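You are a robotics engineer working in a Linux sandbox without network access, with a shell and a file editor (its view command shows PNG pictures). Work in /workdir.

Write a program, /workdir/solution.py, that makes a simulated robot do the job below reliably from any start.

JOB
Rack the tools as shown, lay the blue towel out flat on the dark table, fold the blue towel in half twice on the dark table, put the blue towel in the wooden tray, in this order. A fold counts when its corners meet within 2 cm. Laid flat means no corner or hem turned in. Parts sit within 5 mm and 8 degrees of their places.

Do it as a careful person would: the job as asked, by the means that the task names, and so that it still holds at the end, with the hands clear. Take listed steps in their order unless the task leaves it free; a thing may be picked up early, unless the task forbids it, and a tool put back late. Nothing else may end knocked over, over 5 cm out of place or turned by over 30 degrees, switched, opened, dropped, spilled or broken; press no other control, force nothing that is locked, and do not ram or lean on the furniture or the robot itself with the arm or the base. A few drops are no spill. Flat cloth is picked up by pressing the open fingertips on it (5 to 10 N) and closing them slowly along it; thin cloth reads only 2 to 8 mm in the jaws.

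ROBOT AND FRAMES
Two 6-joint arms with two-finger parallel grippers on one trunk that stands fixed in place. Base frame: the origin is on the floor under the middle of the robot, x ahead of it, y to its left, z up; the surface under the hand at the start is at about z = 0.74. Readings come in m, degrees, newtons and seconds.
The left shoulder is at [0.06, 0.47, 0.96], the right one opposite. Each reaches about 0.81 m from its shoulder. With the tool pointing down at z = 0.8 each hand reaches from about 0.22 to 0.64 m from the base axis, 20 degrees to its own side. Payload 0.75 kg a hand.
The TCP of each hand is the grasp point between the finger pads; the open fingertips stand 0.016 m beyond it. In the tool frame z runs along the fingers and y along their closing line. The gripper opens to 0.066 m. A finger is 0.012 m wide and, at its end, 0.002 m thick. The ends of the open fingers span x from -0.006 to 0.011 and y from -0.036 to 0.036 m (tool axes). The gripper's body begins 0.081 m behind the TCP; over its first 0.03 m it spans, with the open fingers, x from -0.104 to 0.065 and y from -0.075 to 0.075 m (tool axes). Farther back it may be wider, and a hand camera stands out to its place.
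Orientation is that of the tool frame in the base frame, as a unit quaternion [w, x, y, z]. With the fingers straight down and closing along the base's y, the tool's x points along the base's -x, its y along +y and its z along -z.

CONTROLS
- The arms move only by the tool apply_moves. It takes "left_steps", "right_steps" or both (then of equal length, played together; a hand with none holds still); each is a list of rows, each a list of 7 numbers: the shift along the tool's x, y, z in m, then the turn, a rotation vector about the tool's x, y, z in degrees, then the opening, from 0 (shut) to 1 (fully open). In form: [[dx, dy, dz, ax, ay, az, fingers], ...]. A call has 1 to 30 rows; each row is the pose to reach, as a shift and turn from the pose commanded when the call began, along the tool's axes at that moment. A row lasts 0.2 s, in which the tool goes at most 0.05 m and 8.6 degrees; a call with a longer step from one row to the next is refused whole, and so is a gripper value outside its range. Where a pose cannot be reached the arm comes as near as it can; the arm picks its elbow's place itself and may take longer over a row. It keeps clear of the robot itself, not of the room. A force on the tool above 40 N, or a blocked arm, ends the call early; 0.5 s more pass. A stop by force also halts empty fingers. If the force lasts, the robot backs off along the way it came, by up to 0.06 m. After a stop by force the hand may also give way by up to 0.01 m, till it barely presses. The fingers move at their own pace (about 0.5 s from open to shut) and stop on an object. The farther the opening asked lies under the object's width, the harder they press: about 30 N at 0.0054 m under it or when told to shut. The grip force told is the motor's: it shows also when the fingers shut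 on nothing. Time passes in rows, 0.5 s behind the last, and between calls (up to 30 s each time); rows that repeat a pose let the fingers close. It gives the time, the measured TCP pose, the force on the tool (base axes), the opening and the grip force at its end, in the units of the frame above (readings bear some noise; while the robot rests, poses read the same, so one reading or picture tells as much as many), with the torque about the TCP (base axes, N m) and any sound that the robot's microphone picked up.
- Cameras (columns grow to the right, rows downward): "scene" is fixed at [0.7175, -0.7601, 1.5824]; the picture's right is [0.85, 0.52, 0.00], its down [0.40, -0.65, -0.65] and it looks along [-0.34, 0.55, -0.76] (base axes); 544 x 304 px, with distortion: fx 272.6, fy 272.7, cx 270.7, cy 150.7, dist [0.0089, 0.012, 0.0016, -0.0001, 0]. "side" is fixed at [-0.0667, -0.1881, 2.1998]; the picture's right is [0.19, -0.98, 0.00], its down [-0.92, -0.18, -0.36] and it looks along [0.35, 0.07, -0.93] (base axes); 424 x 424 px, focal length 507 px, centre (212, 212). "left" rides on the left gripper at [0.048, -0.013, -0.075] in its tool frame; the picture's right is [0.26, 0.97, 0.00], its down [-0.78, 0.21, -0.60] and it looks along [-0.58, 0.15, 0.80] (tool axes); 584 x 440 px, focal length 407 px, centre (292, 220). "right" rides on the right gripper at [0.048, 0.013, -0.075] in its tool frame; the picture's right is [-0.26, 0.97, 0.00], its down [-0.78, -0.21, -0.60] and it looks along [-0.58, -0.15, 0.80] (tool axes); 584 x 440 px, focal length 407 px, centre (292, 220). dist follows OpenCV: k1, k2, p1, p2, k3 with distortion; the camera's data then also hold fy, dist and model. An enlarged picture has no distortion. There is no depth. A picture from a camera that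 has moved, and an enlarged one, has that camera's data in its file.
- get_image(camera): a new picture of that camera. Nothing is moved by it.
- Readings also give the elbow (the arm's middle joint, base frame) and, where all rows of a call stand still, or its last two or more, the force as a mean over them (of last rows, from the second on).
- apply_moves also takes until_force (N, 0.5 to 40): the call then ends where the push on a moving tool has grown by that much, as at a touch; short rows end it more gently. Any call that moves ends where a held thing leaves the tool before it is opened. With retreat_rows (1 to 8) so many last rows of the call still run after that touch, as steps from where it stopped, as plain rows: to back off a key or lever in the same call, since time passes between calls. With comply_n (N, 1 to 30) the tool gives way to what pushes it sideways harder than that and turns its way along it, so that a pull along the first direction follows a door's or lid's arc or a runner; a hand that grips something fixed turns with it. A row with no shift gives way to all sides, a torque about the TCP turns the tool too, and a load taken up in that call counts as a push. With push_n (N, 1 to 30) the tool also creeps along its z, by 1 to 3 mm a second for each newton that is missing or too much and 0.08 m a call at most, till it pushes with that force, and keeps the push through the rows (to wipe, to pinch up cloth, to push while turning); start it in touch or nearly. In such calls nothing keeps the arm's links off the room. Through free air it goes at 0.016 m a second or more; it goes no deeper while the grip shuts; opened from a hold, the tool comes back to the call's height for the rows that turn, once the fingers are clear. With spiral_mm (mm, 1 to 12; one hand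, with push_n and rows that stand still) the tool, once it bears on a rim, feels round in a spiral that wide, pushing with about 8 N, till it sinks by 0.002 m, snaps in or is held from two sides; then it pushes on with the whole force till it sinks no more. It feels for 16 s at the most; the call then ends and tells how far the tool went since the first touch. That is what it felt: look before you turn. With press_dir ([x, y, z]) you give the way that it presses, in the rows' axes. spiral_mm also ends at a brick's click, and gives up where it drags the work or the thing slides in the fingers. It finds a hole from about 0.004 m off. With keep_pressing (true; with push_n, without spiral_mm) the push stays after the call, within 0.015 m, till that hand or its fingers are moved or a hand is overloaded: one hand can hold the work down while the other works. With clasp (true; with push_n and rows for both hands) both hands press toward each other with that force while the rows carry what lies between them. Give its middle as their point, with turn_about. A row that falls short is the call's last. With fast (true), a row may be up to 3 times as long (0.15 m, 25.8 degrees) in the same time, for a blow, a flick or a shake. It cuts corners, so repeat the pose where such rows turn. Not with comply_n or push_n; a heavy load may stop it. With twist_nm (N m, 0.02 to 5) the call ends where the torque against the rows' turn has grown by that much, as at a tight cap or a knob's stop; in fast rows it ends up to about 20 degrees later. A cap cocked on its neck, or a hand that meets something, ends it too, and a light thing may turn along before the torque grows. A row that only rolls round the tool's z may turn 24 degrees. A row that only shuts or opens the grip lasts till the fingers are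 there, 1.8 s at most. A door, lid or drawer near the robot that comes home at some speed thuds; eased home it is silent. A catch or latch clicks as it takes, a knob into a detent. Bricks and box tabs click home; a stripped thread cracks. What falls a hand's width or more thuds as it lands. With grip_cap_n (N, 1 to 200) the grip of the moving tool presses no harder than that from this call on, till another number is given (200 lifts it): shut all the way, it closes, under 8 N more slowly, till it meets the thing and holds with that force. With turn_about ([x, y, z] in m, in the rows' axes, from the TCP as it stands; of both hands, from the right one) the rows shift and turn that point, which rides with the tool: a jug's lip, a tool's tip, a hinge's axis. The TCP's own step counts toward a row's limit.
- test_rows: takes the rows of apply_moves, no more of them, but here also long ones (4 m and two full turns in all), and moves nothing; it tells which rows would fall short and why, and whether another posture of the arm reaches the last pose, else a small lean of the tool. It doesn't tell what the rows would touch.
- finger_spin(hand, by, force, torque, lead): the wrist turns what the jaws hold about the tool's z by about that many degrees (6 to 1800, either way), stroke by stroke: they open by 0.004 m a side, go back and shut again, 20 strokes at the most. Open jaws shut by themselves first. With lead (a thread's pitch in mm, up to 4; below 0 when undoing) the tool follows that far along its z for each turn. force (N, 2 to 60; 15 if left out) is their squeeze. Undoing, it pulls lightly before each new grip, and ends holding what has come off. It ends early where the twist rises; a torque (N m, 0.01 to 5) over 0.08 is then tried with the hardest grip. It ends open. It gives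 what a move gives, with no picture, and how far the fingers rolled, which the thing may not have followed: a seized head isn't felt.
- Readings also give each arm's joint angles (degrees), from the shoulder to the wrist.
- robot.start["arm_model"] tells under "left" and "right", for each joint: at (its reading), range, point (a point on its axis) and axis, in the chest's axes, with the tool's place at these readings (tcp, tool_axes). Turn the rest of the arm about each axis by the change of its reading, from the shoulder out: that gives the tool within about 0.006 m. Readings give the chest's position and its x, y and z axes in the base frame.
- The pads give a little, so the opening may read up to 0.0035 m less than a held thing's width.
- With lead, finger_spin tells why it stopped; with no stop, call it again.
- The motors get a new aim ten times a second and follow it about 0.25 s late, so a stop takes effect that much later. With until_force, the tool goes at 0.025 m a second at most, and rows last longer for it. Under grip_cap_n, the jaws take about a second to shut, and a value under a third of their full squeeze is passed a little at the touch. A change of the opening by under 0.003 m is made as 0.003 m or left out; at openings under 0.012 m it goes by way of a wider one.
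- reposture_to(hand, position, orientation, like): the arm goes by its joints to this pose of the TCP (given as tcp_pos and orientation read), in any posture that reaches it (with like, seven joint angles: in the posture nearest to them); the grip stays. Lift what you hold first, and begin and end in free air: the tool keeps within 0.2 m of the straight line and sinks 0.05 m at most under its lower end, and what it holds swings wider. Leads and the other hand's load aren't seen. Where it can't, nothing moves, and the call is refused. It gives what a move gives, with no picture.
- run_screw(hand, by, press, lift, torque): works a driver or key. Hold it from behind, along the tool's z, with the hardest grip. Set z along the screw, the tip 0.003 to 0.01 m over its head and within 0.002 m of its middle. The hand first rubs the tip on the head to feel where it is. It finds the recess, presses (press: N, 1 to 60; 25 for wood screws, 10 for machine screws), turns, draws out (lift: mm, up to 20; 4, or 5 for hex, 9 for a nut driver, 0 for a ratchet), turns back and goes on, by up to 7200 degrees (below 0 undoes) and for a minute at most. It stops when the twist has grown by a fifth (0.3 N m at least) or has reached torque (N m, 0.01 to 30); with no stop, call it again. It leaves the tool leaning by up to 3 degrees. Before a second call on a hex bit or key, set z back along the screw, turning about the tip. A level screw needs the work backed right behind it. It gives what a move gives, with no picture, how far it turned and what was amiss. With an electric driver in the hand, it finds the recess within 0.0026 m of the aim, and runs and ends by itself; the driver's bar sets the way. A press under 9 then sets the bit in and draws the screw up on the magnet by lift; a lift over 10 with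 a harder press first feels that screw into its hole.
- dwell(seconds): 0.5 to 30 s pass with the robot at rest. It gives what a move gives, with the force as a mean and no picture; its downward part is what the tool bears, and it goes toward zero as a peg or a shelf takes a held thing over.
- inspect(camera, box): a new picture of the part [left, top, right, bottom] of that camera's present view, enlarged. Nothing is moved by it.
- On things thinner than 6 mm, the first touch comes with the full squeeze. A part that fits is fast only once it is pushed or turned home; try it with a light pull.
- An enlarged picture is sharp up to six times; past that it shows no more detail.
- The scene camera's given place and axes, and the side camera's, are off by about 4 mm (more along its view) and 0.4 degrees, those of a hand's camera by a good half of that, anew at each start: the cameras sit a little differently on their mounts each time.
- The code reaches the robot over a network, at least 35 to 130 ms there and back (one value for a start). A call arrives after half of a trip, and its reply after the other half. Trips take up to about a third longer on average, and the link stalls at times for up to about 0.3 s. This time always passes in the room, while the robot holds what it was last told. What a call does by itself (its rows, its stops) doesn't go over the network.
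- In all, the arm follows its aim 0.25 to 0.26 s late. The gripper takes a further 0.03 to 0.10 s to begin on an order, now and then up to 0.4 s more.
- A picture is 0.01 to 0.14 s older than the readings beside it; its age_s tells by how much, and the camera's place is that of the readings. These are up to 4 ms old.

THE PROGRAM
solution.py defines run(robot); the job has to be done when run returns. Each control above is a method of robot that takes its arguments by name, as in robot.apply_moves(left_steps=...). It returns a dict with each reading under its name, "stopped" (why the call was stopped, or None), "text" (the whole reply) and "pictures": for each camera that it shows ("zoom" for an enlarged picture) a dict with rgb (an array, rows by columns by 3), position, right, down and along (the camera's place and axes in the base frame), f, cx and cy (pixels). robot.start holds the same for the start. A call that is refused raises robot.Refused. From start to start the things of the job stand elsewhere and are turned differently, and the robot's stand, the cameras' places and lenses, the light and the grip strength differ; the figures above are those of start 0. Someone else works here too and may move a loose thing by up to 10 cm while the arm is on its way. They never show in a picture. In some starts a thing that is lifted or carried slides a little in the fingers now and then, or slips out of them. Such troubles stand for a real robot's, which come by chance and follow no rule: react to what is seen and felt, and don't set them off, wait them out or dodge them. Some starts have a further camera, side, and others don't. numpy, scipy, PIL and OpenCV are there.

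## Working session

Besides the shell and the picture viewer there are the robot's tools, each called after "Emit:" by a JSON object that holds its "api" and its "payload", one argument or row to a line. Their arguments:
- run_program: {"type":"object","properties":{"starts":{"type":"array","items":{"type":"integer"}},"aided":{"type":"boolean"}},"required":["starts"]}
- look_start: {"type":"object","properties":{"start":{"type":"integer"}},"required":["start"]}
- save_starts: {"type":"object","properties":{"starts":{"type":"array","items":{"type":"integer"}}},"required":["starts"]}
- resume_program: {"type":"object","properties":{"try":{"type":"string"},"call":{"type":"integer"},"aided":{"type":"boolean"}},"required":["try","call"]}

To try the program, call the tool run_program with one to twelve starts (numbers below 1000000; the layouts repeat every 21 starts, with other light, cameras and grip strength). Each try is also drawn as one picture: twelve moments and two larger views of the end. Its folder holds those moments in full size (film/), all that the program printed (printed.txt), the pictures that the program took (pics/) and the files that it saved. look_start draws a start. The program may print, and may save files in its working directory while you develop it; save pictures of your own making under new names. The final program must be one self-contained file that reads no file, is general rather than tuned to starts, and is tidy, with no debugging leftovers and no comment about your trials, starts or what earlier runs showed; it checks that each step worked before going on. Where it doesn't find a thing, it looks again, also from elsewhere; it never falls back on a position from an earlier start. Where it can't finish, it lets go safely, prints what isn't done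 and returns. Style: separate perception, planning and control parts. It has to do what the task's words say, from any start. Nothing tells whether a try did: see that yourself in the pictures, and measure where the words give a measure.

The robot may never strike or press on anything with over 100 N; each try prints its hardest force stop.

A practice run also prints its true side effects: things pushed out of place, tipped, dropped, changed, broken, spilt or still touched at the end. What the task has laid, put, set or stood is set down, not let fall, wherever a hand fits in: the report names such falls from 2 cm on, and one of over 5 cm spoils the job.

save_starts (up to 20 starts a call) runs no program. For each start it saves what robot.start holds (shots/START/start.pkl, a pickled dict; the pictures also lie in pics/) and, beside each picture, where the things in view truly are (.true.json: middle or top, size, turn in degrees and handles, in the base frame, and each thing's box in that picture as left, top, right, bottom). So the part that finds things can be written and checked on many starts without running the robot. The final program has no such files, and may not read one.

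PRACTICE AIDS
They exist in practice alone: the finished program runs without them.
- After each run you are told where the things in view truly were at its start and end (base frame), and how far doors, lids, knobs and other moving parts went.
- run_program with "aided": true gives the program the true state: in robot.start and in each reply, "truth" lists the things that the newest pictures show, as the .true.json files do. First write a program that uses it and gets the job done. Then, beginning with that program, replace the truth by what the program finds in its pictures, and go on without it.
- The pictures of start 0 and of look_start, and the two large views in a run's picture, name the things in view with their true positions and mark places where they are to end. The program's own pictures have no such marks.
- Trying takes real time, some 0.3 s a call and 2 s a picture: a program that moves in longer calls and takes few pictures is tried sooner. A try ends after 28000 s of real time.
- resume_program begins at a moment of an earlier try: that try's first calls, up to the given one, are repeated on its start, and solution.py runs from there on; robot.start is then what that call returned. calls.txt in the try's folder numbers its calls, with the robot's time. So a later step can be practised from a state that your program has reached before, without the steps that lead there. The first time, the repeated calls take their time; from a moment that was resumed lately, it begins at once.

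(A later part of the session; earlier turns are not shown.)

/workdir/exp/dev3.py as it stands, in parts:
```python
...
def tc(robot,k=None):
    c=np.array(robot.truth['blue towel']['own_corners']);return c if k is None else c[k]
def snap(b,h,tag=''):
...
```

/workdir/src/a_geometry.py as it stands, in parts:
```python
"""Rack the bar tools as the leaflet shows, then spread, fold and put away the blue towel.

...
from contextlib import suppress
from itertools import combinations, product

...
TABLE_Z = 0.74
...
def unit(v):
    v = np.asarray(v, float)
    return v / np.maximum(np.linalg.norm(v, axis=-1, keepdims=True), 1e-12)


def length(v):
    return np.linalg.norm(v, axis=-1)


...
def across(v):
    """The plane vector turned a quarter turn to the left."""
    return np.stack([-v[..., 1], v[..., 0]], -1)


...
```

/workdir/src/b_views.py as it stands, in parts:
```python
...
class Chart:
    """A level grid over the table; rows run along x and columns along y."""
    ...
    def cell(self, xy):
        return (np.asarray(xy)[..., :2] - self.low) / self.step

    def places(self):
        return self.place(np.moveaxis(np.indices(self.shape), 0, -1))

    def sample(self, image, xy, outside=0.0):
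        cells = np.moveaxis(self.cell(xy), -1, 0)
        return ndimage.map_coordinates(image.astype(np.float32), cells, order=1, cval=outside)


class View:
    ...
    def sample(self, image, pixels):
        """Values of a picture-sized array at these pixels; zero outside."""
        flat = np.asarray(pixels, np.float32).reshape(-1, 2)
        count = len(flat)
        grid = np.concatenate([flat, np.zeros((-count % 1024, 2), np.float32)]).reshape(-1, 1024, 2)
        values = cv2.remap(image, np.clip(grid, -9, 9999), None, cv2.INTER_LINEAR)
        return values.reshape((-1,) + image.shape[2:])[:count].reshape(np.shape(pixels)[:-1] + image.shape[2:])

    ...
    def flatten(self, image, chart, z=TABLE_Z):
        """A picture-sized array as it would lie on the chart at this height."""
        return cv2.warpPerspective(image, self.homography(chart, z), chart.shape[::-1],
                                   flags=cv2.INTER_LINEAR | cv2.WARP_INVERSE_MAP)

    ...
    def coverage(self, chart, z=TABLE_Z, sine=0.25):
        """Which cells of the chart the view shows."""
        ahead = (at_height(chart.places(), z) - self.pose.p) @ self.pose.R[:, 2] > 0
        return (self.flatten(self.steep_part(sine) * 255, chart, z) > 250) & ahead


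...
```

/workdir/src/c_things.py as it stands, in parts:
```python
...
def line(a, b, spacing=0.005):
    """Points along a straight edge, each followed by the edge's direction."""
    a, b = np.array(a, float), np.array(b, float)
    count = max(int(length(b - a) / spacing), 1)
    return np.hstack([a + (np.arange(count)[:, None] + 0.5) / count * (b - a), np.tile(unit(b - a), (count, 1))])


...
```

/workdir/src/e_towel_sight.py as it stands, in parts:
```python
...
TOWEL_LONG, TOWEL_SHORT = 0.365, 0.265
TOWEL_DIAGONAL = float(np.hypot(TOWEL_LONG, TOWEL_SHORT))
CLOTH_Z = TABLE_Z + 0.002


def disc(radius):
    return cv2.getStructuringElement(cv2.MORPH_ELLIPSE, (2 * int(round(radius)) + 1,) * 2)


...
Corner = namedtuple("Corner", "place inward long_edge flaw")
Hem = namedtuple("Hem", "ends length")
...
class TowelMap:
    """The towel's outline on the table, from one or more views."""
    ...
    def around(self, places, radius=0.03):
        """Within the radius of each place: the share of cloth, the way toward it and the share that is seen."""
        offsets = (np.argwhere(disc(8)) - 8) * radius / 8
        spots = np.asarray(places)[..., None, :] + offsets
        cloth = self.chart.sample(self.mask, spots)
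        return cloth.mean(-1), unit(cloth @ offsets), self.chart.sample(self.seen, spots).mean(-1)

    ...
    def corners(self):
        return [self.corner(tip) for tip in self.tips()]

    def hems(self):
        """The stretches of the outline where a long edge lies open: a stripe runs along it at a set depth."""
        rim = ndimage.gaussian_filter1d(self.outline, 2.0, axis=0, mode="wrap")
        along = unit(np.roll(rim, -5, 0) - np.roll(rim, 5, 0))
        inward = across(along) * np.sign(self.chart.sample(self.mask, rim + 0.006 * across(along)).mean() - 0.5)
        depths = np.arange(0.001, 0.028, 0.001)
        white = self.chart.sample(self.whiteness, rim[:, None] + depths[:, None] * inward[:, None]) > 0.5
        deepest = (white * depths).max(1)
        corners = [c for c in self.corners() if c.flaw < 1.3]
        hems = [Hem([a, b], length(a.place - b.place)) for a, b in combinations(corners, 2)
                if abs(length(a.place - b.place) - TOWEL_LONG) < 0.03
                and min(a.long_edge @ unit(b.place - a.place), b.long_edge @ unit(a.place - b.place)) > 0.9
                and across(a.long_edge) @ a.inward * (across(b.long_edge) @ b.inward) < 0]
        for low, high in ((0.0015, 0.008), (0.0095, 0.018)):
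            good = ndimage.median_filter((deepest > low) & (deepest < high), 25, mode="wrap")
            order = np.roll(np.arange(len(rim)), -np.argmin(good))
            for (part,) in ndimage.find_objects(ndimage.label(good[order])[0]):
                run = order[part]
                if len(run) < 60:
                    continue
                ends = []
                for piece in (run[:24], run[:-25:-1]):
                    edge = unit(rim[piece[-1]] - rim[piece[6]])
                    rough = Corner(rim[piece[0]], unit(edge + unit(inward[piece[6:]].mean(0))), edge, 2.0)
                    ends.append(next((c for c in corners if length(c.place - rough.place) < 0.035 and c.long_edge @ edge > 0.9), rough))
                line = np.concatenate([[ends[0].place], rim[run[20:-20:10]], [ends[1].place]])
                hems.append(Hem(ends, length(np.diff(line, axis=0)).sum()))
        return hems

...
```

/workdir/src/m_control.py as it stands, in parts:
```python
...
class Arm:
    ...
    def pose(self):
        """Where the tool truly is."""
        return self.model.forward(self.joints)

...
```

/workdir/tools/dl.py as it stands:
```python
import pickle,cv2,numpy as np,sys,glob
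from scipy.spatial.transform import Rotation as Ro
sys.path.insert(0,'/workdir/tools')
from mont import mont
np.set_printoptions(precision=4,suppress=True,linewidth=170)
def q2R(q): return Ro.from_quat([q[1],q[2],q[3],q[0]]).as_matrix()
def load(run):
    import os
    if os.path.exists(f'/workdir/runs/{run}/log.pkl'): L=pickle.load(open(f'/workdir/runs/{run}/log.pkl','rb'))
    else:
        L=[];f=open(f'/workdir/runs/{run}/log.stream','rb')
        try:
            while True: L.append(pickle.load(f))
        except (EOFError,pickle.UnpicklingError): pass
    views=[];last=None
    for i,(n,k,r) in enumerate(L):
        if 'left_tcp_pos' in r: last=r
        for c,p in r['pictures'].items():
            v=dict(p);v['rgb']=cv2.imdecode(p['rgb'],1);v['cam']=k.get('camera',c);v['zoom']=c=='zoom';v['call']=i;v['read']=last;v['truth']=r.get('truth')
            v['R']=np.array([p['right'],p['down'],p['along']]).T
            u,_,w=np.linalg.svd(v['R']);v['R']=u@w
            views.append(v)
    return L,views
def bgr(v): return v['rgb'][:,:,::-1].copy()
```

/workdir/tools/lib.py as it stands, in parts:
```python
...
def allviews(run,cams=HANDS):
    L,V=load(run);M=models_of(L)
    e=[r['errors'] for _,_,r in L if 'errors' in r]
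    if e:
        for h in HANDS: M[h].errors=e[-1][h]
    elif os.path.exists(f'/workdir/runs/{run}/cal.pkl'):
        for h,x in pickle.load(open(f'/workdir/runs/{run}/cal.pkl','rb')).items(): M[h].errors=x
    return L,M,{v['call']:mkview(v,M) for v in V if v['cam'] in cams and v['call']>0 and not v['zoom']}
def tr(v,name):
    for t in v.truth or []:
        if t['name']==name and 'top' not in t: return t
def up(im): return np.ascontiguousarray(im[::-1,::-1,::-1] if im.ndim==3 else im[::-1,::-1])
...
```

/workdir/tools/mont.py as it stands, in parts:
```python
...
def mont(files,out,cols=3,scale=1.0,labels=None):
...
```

View /workdir/view/a.png

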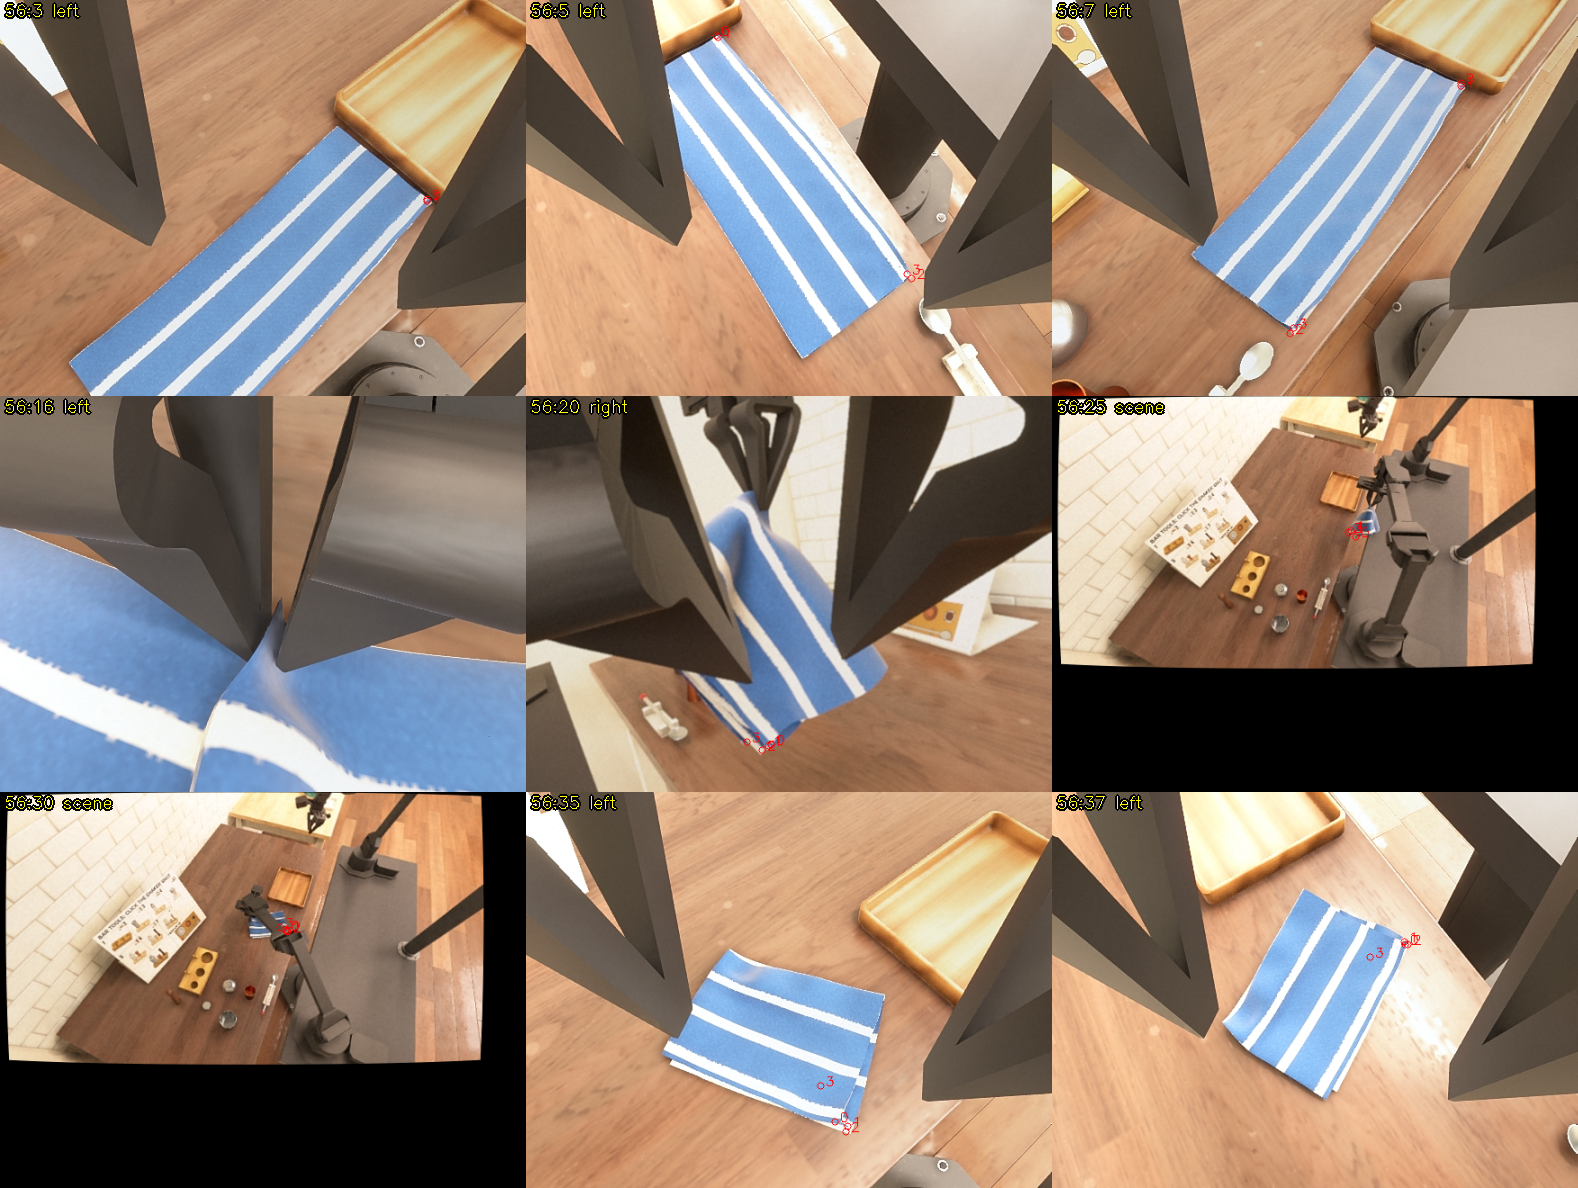

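```bash
cd /workdir/runs; for r in 016 018 019 032 042; do echo "== $r $(grep -h '^PINCH_OPENING\|^GRIP_DEPTH\|^CLOTH_SQ' ${r}_start5/solution.py | cut -c1-22 | tr '\n' ' ') LOST $(cat ${r}_*/o.txt | grep -c LOST)"; cat ${r}_*/o.txt | grep pinched | grep -oE "(left|right) [0-9.]+" | awk '{printf "%s ", $2}' | tr ' ' '\n' | sort -n | awk '{a[NR]=$1; if($1<1)z++; else if($1<1.8)w++} END{print NR, "empty",z,"thin",w,"median",a[int(NR/2)]}'; done; grep -h "tip Corner" 019_*/o.txt 032_*/o.txt 042_*/o.txt | sed -E 's/.*flaw=(np.float64\()?([0-9.inf]{3})[0-9]*\)?\) (0\.[0-9]{3}).*/\2:\3/' | tr '\n' ' ' | cut -c1-1500
```

```text
== 016 PINCH_OPENING = 0.04 GRIP_DEPTH = 0.05  # f  LOST 5
0 empty  thin  median 
== 018 PINCH_OPENING = 0.04 GRIP_DEPTH = 0.05  # f  LOST 0
0 empty  thin  median 
== 019 PINCH_OPENING = 0.04 CLOTH_SQUEEZE = 24.0 GRIP_DEPTH = 0.055  #   LOST 10
120 empty 47 thin 12 median 1.8
== 032 PINCH_OPENING = 0.056 CLOTH_SQUEEZE = 15.0 GRIP_DEPTH = 0.072  #   LOST 1
129 empty 13 thin 1 median 2.5
== 042 PINCH_OPENING = 0.056 CLOTH_SQUEEZE = 15.0 GRIP_DEPTH = 0.082  #   LOST 4
124 empty 12 thin 2 median 2.6
0.6:0.389 0.2:0.416 0.4:0.324 0.5:0.315 1.6:0.191 1.8:0.290 1.1:0.415 2.4:0.372 0.2:0.385 0.3:0.371 1.5:0.391 2.7:0.330 2.0:0.333 1.3:0.334 7.0:0.332 0.4:0.410 1.9:0.411 1.0:0.417 1.8:0.361 0.8:0.372 0.9:0.363 0.4:0.363 0.6:0.436 0.5:0.409 0.3:0.310 0.7:0.381 0.2:0.347 2.2:0.308 0.4:0.317 0.4:0.277 0.9:0.378 0.8:0.352 0.2:0.301 0.2:0.227 0.4:0.291 2.0:0.306 0.3:0.372 1.0:0.301 1.9:0.337 0.2:0.363 2.5:0.359 2.9:0.355 0.7:0.387 1.9:0.409 0.2:0.384 1.6:0.295 1.4:0.281 0.7:0.332 1.9:0.383 0.3:0.293 2.4:0.344 2.3:0.319 1.2:0.340 0.4:0.351 0.2:0.376 0.6:0.357 0.3:0.331 1.1:0.392 0.8:0.324 0.2:0.296 0.9:0.388 0.8:0.368 2.9:0.192 1.6:0.237 2.7:0.387 2.7:0.175 2.8:0.186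 3.0:0.207 0.4:0.390 1.8:0.336 1.4:0.359 0.2:0.364 0.3:0.375 0.2:0.262 1.0:0.353 1.5:0.349 1.2:0.371 0.3:0.414 2.3:0.148 2.9:0.288 0.6:0.368 0.2:0.388 1.0:0.322 3.1:0.331 0.8:0.164 0.3:0.337 
```

```bash
cd /workdir && cp -r src src_042 && sed -n 1,75p src/b_views.py && cat src/p_survey.py && cat tools/lint.py | head -30; ls tools
```

```text
# ======================================================================================
# Perception: views and calibration
# ======================================================================================

# One open finger's outline: (x, y, z) in the tool frame, y counted outward from its pad.
FINGER_SHAPE = np.array([[x, y, z] for z, xs, ys in ((0.017, (-0.007, 0.007), (0.0, 0.003)),
                                                     (-0.020, (-0.019, 0.019), (0.0, 0.013)),
                                                     (-0.050, (-0.029, 0.029), (0.0, 0.020)))
                         for x in xs for y in ys])


class Chart:
    """A level grid over the table; rows run along x and columns along y."""

    def __init__(self, low, high, step):
        self.low, self.step = np.array(low[:2], float), step
        self.shape = tuple(int(n) + 1 for n in np.round((np.array(high[:2]) - self.low) / step))

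    @classmethod
    def around(cls, centre, radius, step):
        return cls(np.asarray(centre)[:2] - radius, np.asarray(centre)[:2] + radius, step)

    def place(self, cells):
        return self.low + np.asarray(cells, float) * self.step

    def cell(self, xy):
        return (np.asarray(xy)[..., :2] - self.low) / self.step

    def places(self):
        return self.place(np.moveaxis(np.indices(self.shape), 0, -1))

    def sample(self, image, xy, outside=0.0):
        cells = np.moveaxis(self.cell(xy), -1, 0)
        return ndimage.map_coordinates(image.astype(np.float32), cells, order=1, cval=outside)


class View:
    """One picture with its camera. A hand camera's pose follows the calibration of its arm."""

    def __init__(self, picture, model=None, opening=MAX_OPENING):
        self.rgb = np.ascontiguousarray(picture["rgb"], np.uint8)
        self.K = np.array([[picture["f"], 0.0, picture["cx"] - 0.5],
                           [0.0, picture.get("fy", picture["f"]), picture["cy"] - 0.5], [0.0, 0.0, 1.0]])
        if "dist" in picture:
            self.rgb = cv2.undistort(self.rgb, self.K, np.array(picture["dist"], float))
        self.size = self.rgb.shape[1::-1]
        self.model, self.pose = model, camera_pose(picture)
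        self.clear = np.ones(self.rgb.shape[:2], np.uint8)
        self.edges = None
        if model is not None:
            self.joints = model.camera_joints(self.pose)
            self.update()
            self._hide_fingers(opening)

    def update(self):
        self.pose = self.model.true_camera(self.joints)
        self.tool = self.model.forward(self.joints + self.model.errors[:6])

    def _hide_fingers(self, opening):
        for side in (-1.0, 1.0):
            shape = (FINGER_SHAPE + [0.0, opening / 2, 0.0]) * [1.0, side, 1.0]
            self.hide(self.tool.p + shape @ self.tool.R.T, 8)

    def hide(self, points, margin=0):
        """Mark the outline of these points as blocked."""
        pixels, depth = self.project(points)
        if (depth > 0.005).sum() >= 3:
            hull = cv2.convexHull(np.clip(pixels[depth > 0.005], -5000, 5000).astype(np.int32))
            cv2.fillPoly(self.clear, [hull], 0)
            cv2.polylines(self.clear, [hull], True, 0, 2 * margin + 1)
            self.edges = None

    def hide_balls(self, centres, radii):
        pixels, depth = self.project(centres)
        for pixel, distance, radius in zip(pixels, depth, radii):
# ======================================================================================
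# Control: first look round
# ======================================================================================

# Views for the calibration and the first search: spot on the table (y toward the hand's own
# side), yaw (toward that side), pitch, distance and lean.
SURVEY = (((0.46, 0.06), -55.0, 32.0, 0.42, 0.0),
          ((0.47, 0.16), -100.0, 18.0, 0.38, 10.0),
          ((0.42, 0.36), -120.0, 12.0, 0.38, -10.0),
          ((0.58, 0.26), -25.0, 28.0, 0.40, 12.0),
          ((0.38, 0.22), -20.0, 2.0, 0.34, -12.0),
          ((0.45, 0.44), 35.0, 15.0, 0.38, 0.0),
          ((0.55, 0.46), 0.0, 26.0, 0.40, -12.0),
          ((0.38, 0.50), -15.0, 10.0, 0.42, 0.0),
          ((0.38, 0.48), -85.0, 10.0, 0.42, 0.0))


def survey(body):
    """Look over the table with both hands and calibrate the arms on those views."""
    views = []
    for (x, y), yaw, pitch, distance, lean in SURVEY:
        goals = {hand: model.inverse(model.looking_at((x, SIDE[hand] * y, TABLE_Z), SIDE[hand] * yaw, pitch, distance, SIDE[hand] * lean))
                 for hand, model in body.models.items()}
        body.glide(goals, hold=2, grips=dict.fromkeys(HANDS, MAX_OPENING))
        views += [body.look(hand) for hand in HANDS]
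    matches = calibrate(body.models, views)
    body.room.wall_y = free_width(views)
    return views, matches


# Where on the table each thing is sought at first, as two corners, and the least fit by which it counts as seen.
TOOL_AREA = ((0.27, -0.15), (0.72, 0.66))
AREAS = dict(dict.fromkeys(SHAPES, TOOL_AREA), leaflet=((0.60, -0.20), (0.95, 0.60)), tray=((0.30, -0.65), (0.72, -0.05)))
LEAST_FIT = dict(dict.fromkeys(SHAPES, 0.5), stand=0.7, strainer=0.42, spoon=0.28)


class Things:
    """Where the rigid things are, as last seen; the room's solids follow."""

    def __init__(self, body):
        self.body, self.poses = body, {}

    def put(self, name, pose):
        self.poses[name] = pose
        self.body.room.solids[name] = solids_of(SHAPES[name], pose)

    def forget(self, name):
        self.poses.pop(name, None)
        self.body.room.solids.pop(name, None)

    def view_of(self, target, distance, pitch=15.0, avoid=(), hands=HANDS, subject=None):
        """A view from the nearer hand that can take it, or None."""
        for hand in sorted(hands, key=lambda hand: length(target - self.body.models[hand].shoulder)):
            planner = self.body.planners[hand]
            goal = planner.viewpoint(target, distance, pitch, avoid=avoid, subject=subject)
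            if goal is not None:
                self.body.travel({hand: goal}, hold=2, grips=None if len(planner.load) else {hand: MAX_OPENING})
                return self.body.look(hand)
        return None

    def seek(self, name, views, area):
        """Whether the views show the thing standing in that area; if so, its pose is noted."""
        taken = [solid for other, solids in self.body.room.solids.items() if other != name for solid in solids]
        found = find(SHAPES[name], views, *area, taken)
        note('seek', name, found and (round(found.fit, 2), found.pose.p))  #DEV
        if found is None or found.fit < LEAST_FIT[name]:
            return False
        self.put(name, found.pose)
        return True

    def search(self, names, views):
        """Find these things in the views, and look for the missing ones from further places. Returns those not found."""
        missing = [name for name in names if not self.seek(name, views, AREAS[name])]
        for pitch, along, out in product((25.0, 8.0), (0.75, 0.5, 0.25), (0.15, 0.7)):
            if not missing:
                break
            low, high = np.array(AREAS[missing[0]])
            view = self.view_of(at_height(low + (out, along) * (high - low), TABLE_Z), 0.36, pitch)
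            views = views + [view] * (view is not None)
            missing = [name for name in missing if not (view and any(self.seek(name, some, AREAS[name]) for some in ([view], views)))]
        return missing

    def relocate(self, name, near, height=0.0):
        """Whether a thing that is not where it was is found again: round this place at first, else anywhere."""
        self.forget(name)
        self.body.room.solids[name] = [Solid(near, TABLE_Z + max(SHAPES[name].height, height), radius=0.1 + SHAPES[name].reach)]
        views = []
        for pitch in (12.0, 28.0):
            view = self.view_of(at_height(near, TABLE_Z), 0.36, pitch, [view.pose.p for view in views])
            views += [view] * (view is not None)
        return (bool(views) and self.seek(name, views, (near[:2] - 0.14, near[:2] + 0.14))) or not self.search([name], views)


import symtable,sys,builtins
src=open(sys.argv[1]).read();top=symtable.symtable(src,'x','exec')
known={s.get_name() for s in top.get_symbols() if s.is_assigned() or s.is_imported() or s.is_namespace()}|set(dir(builtins))|{'__class__'}
def walk(t):
    for s in t.get_symbols():
        if s.is_referenced() and s.is_global() and s.get_name() not in known: print('UNDEFINED',s.get_name(),'in',t.get_name())
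    for c in t.get_children(): walk(c)
walk(top)
__pycache__
apex.py
ba0.py
build.sh
cov.py
crop.py
cs.py
det.py
dl.py
fake.py
fin.py
fit0.py
flat.py
free.py
inhand.py
jl.py
kin0.py
laid.py
lay.py
laydraw.py
lf.py
lib.py
lint.py
loc.py
maps.py
mont.py
moved.py
o.sh
opn.py
ov.py
pf.py
pin.py
pl.py
r.sh
ref.py
replay.py
rg.py
sc.py
sh.py
side.py
sidee.py
sidev.py
smoke.py
sp.py
spots.py
st.py
sv2.py
sv3.py
top.py
zc.py
zv.py
```

```bash
cd /workdir && python3 - <<'E'
import re
p='src/e_towel_sight.py';s=open(p).read()
s=s.replace('''    def hems(self):
        """The stretches of the outline where a long edge lies open: a stripe runs along it at a set depth."""
''','''    def stripes_follow(self, start, end):
        """The share of this line on which the stripes run along it."""
        chart = Chart(np.minimum(start, end) - 0.04, np.maximum(start, end) + 0.04, 0.002)
        shade = ndimage.gaussian_filter(self.chart.sample(self.whiteness, chart.places()), 1.0)
        slope = (np.gradient(shade, axis=0) + 1j * np.gradient(shade, axis=1)) / complex(*across(unit(end - start)))
        grain = ndimage.gaussian_filter(slope ** 2 * ndimage.binary_erosion(self.chart.sample(self.mask, chart.places()) > 0.5, disc(2)), 5.0)
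        return np.mean(chart.sample(np.cos(np.angle(grain)) * (grain != 0), np.linspace(start, end, 20)) > 0.7)

    def hems_from_corners(self):
        """Long edges that lie uppermost all the way from a true corner to another tip."""
        hems = []
        for corner, end in permutations(self.corners(), 2):
            way, span = unit(end.place - corner.place), length(end.place - corner.place)
            if corner.flaw < min(1.6, end.flaw) and 0.27 < span < TOWEL_LONG + 0.03 and corner.long_edge @ way > 0.9:
                inward = across(way) * np.sign(across(way) @ corner.inward)
                if self.stripes_follow(corner.place + 0.035 * (inward + way), end.place + 0.025 * inward - 0.08 * way) > 0.6:
                    true = end.flaw < 1.3 and end.long_edge @ way < -0.9 and end.inward @ inward > 0
                    hems.append(Hem([corner, end if true else Corner(end.place, unit(end.inward - 0.5 * way), -way, ROUGH)], span))
        return hems

    def hems_on_outline(self):
        """The stretches of the outline where a long edge lies open: a stripe runs along it at a set depth."""
''')
a=s.index("        hems = [Hem([a, b], length(a.place - b.place))");b=s.index("        for low, high in ((0.0015")
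s=s[:a]+"        hems = []\n"+s[b:]
s=s.replace("unit(inward[piece[6:]].mean(0))), edge, 2.0)","unit(inward[piece[6:]].mean(0))), edge, ROUGH)")
s=s.replace("CLOTH_Z = TABLE_Z + 0.002\n","CLOTH_Z = TABLE_Z + 0.002\nROUGH = 2.0  # the flaw of a hem's end that is no true corner\n")
open(p,'w').write(s)
p='src/a_geometry.py';s=open(p).read();s=s.replace("import combinations, product","import combinations, permutations, product");open(p,'w').write(s)
E
grep -n "combinations" src/*.py | cut -c1-120
cat > tools/hem.py <<'E'
import re
from lib import *
# hem.py lo hi runs: hems on the maps of the logs
lo,hi=map(float,sys.argv[1:3]);ims=[];lab=[]
for f in sorted(sum((glob.glob(f'/workdir/runs/{p}*/o.txt') for p in sys.argv[3:]),[])):
    run=f.split('/')[3];S=[(int(m[0]),float(m[1])) for m in re.findall(r'\[(\d+) \d+s\] MAP.* open ([\d.]+)',open(f).read().split('FLAT')[0])];S=[s for s in S if lo<=s[1]<=hi]
    if not S: continue
    L,M,V=allviews(run)
    for n,o in S:
        vs=[];c=n
        while c>0 and (c in V or c-1 in V or (c-2 in V and len(vs)<2)) and len(vs)<5:
            if c in V:
                if V[c].pose.p[2]<.95: break
                vs.append(V[c])
            c-=1
        m=TowelMap(vs);t=tr(vs[0],'blue towel')
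        if not m.found or not t: continue
        ch=Chart.around(m.centre,.25,.0017);P=ch.places();best=np.zeros(ch.shape);im=np.zeros(ch.shape+(3,),np.uint8)
        for k,v in enumerate(vs):
            w=v.coverage(ch,.742,.4)*(1-.1*k);k=w>best;im[k]=v.flatten(v.rgb,ch,.742)[k];best=np.maximum(best,w)
        im=up(im);Q=lambda p:tuple(int(x) for x in (np.array(ch.shape)-1-ch.cell(np.array(p)))[::-1])
        for k,p in enumerate(t['own_corners']): cv2.circle(im,Q(p),3,(0,0,255),1);cv2.putText(im,f'{k}',Q(p),0,.45,(0,0,255),1)
        for c in m.corners(): cv2.putText(im,'%.1f'%c.flaw,Q(c.place-.02*c.inward),0,.4,(0,0,0),1)
        for H,col,th in ((m.hems_from_corners(),(0,255,0),2),([h for h in m.hems_on_outline() if h.length>.25],(255,0,255),1)):
            for h in H: cv2.line(im,Q(h.ends[0].place),Q(h.ends[1].place),col,th)
        ims.append(im);lab.append(f"{run[:3]}/{run.split('start')[1]}:{n} {o}")
mont(ims[:int(os.environ.get('N',24))],'/workdir/view/a.png',6,1,lab)
E
cd tools; rm -f ../view/a.png; python3 hem.py .39 .62 042 032
```

```text
src/a_geometry.py:8:from itertools import combinations, permutations, product
src/a_geometry.py:141:    """All combinations of the values, as one array for each range."""
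```

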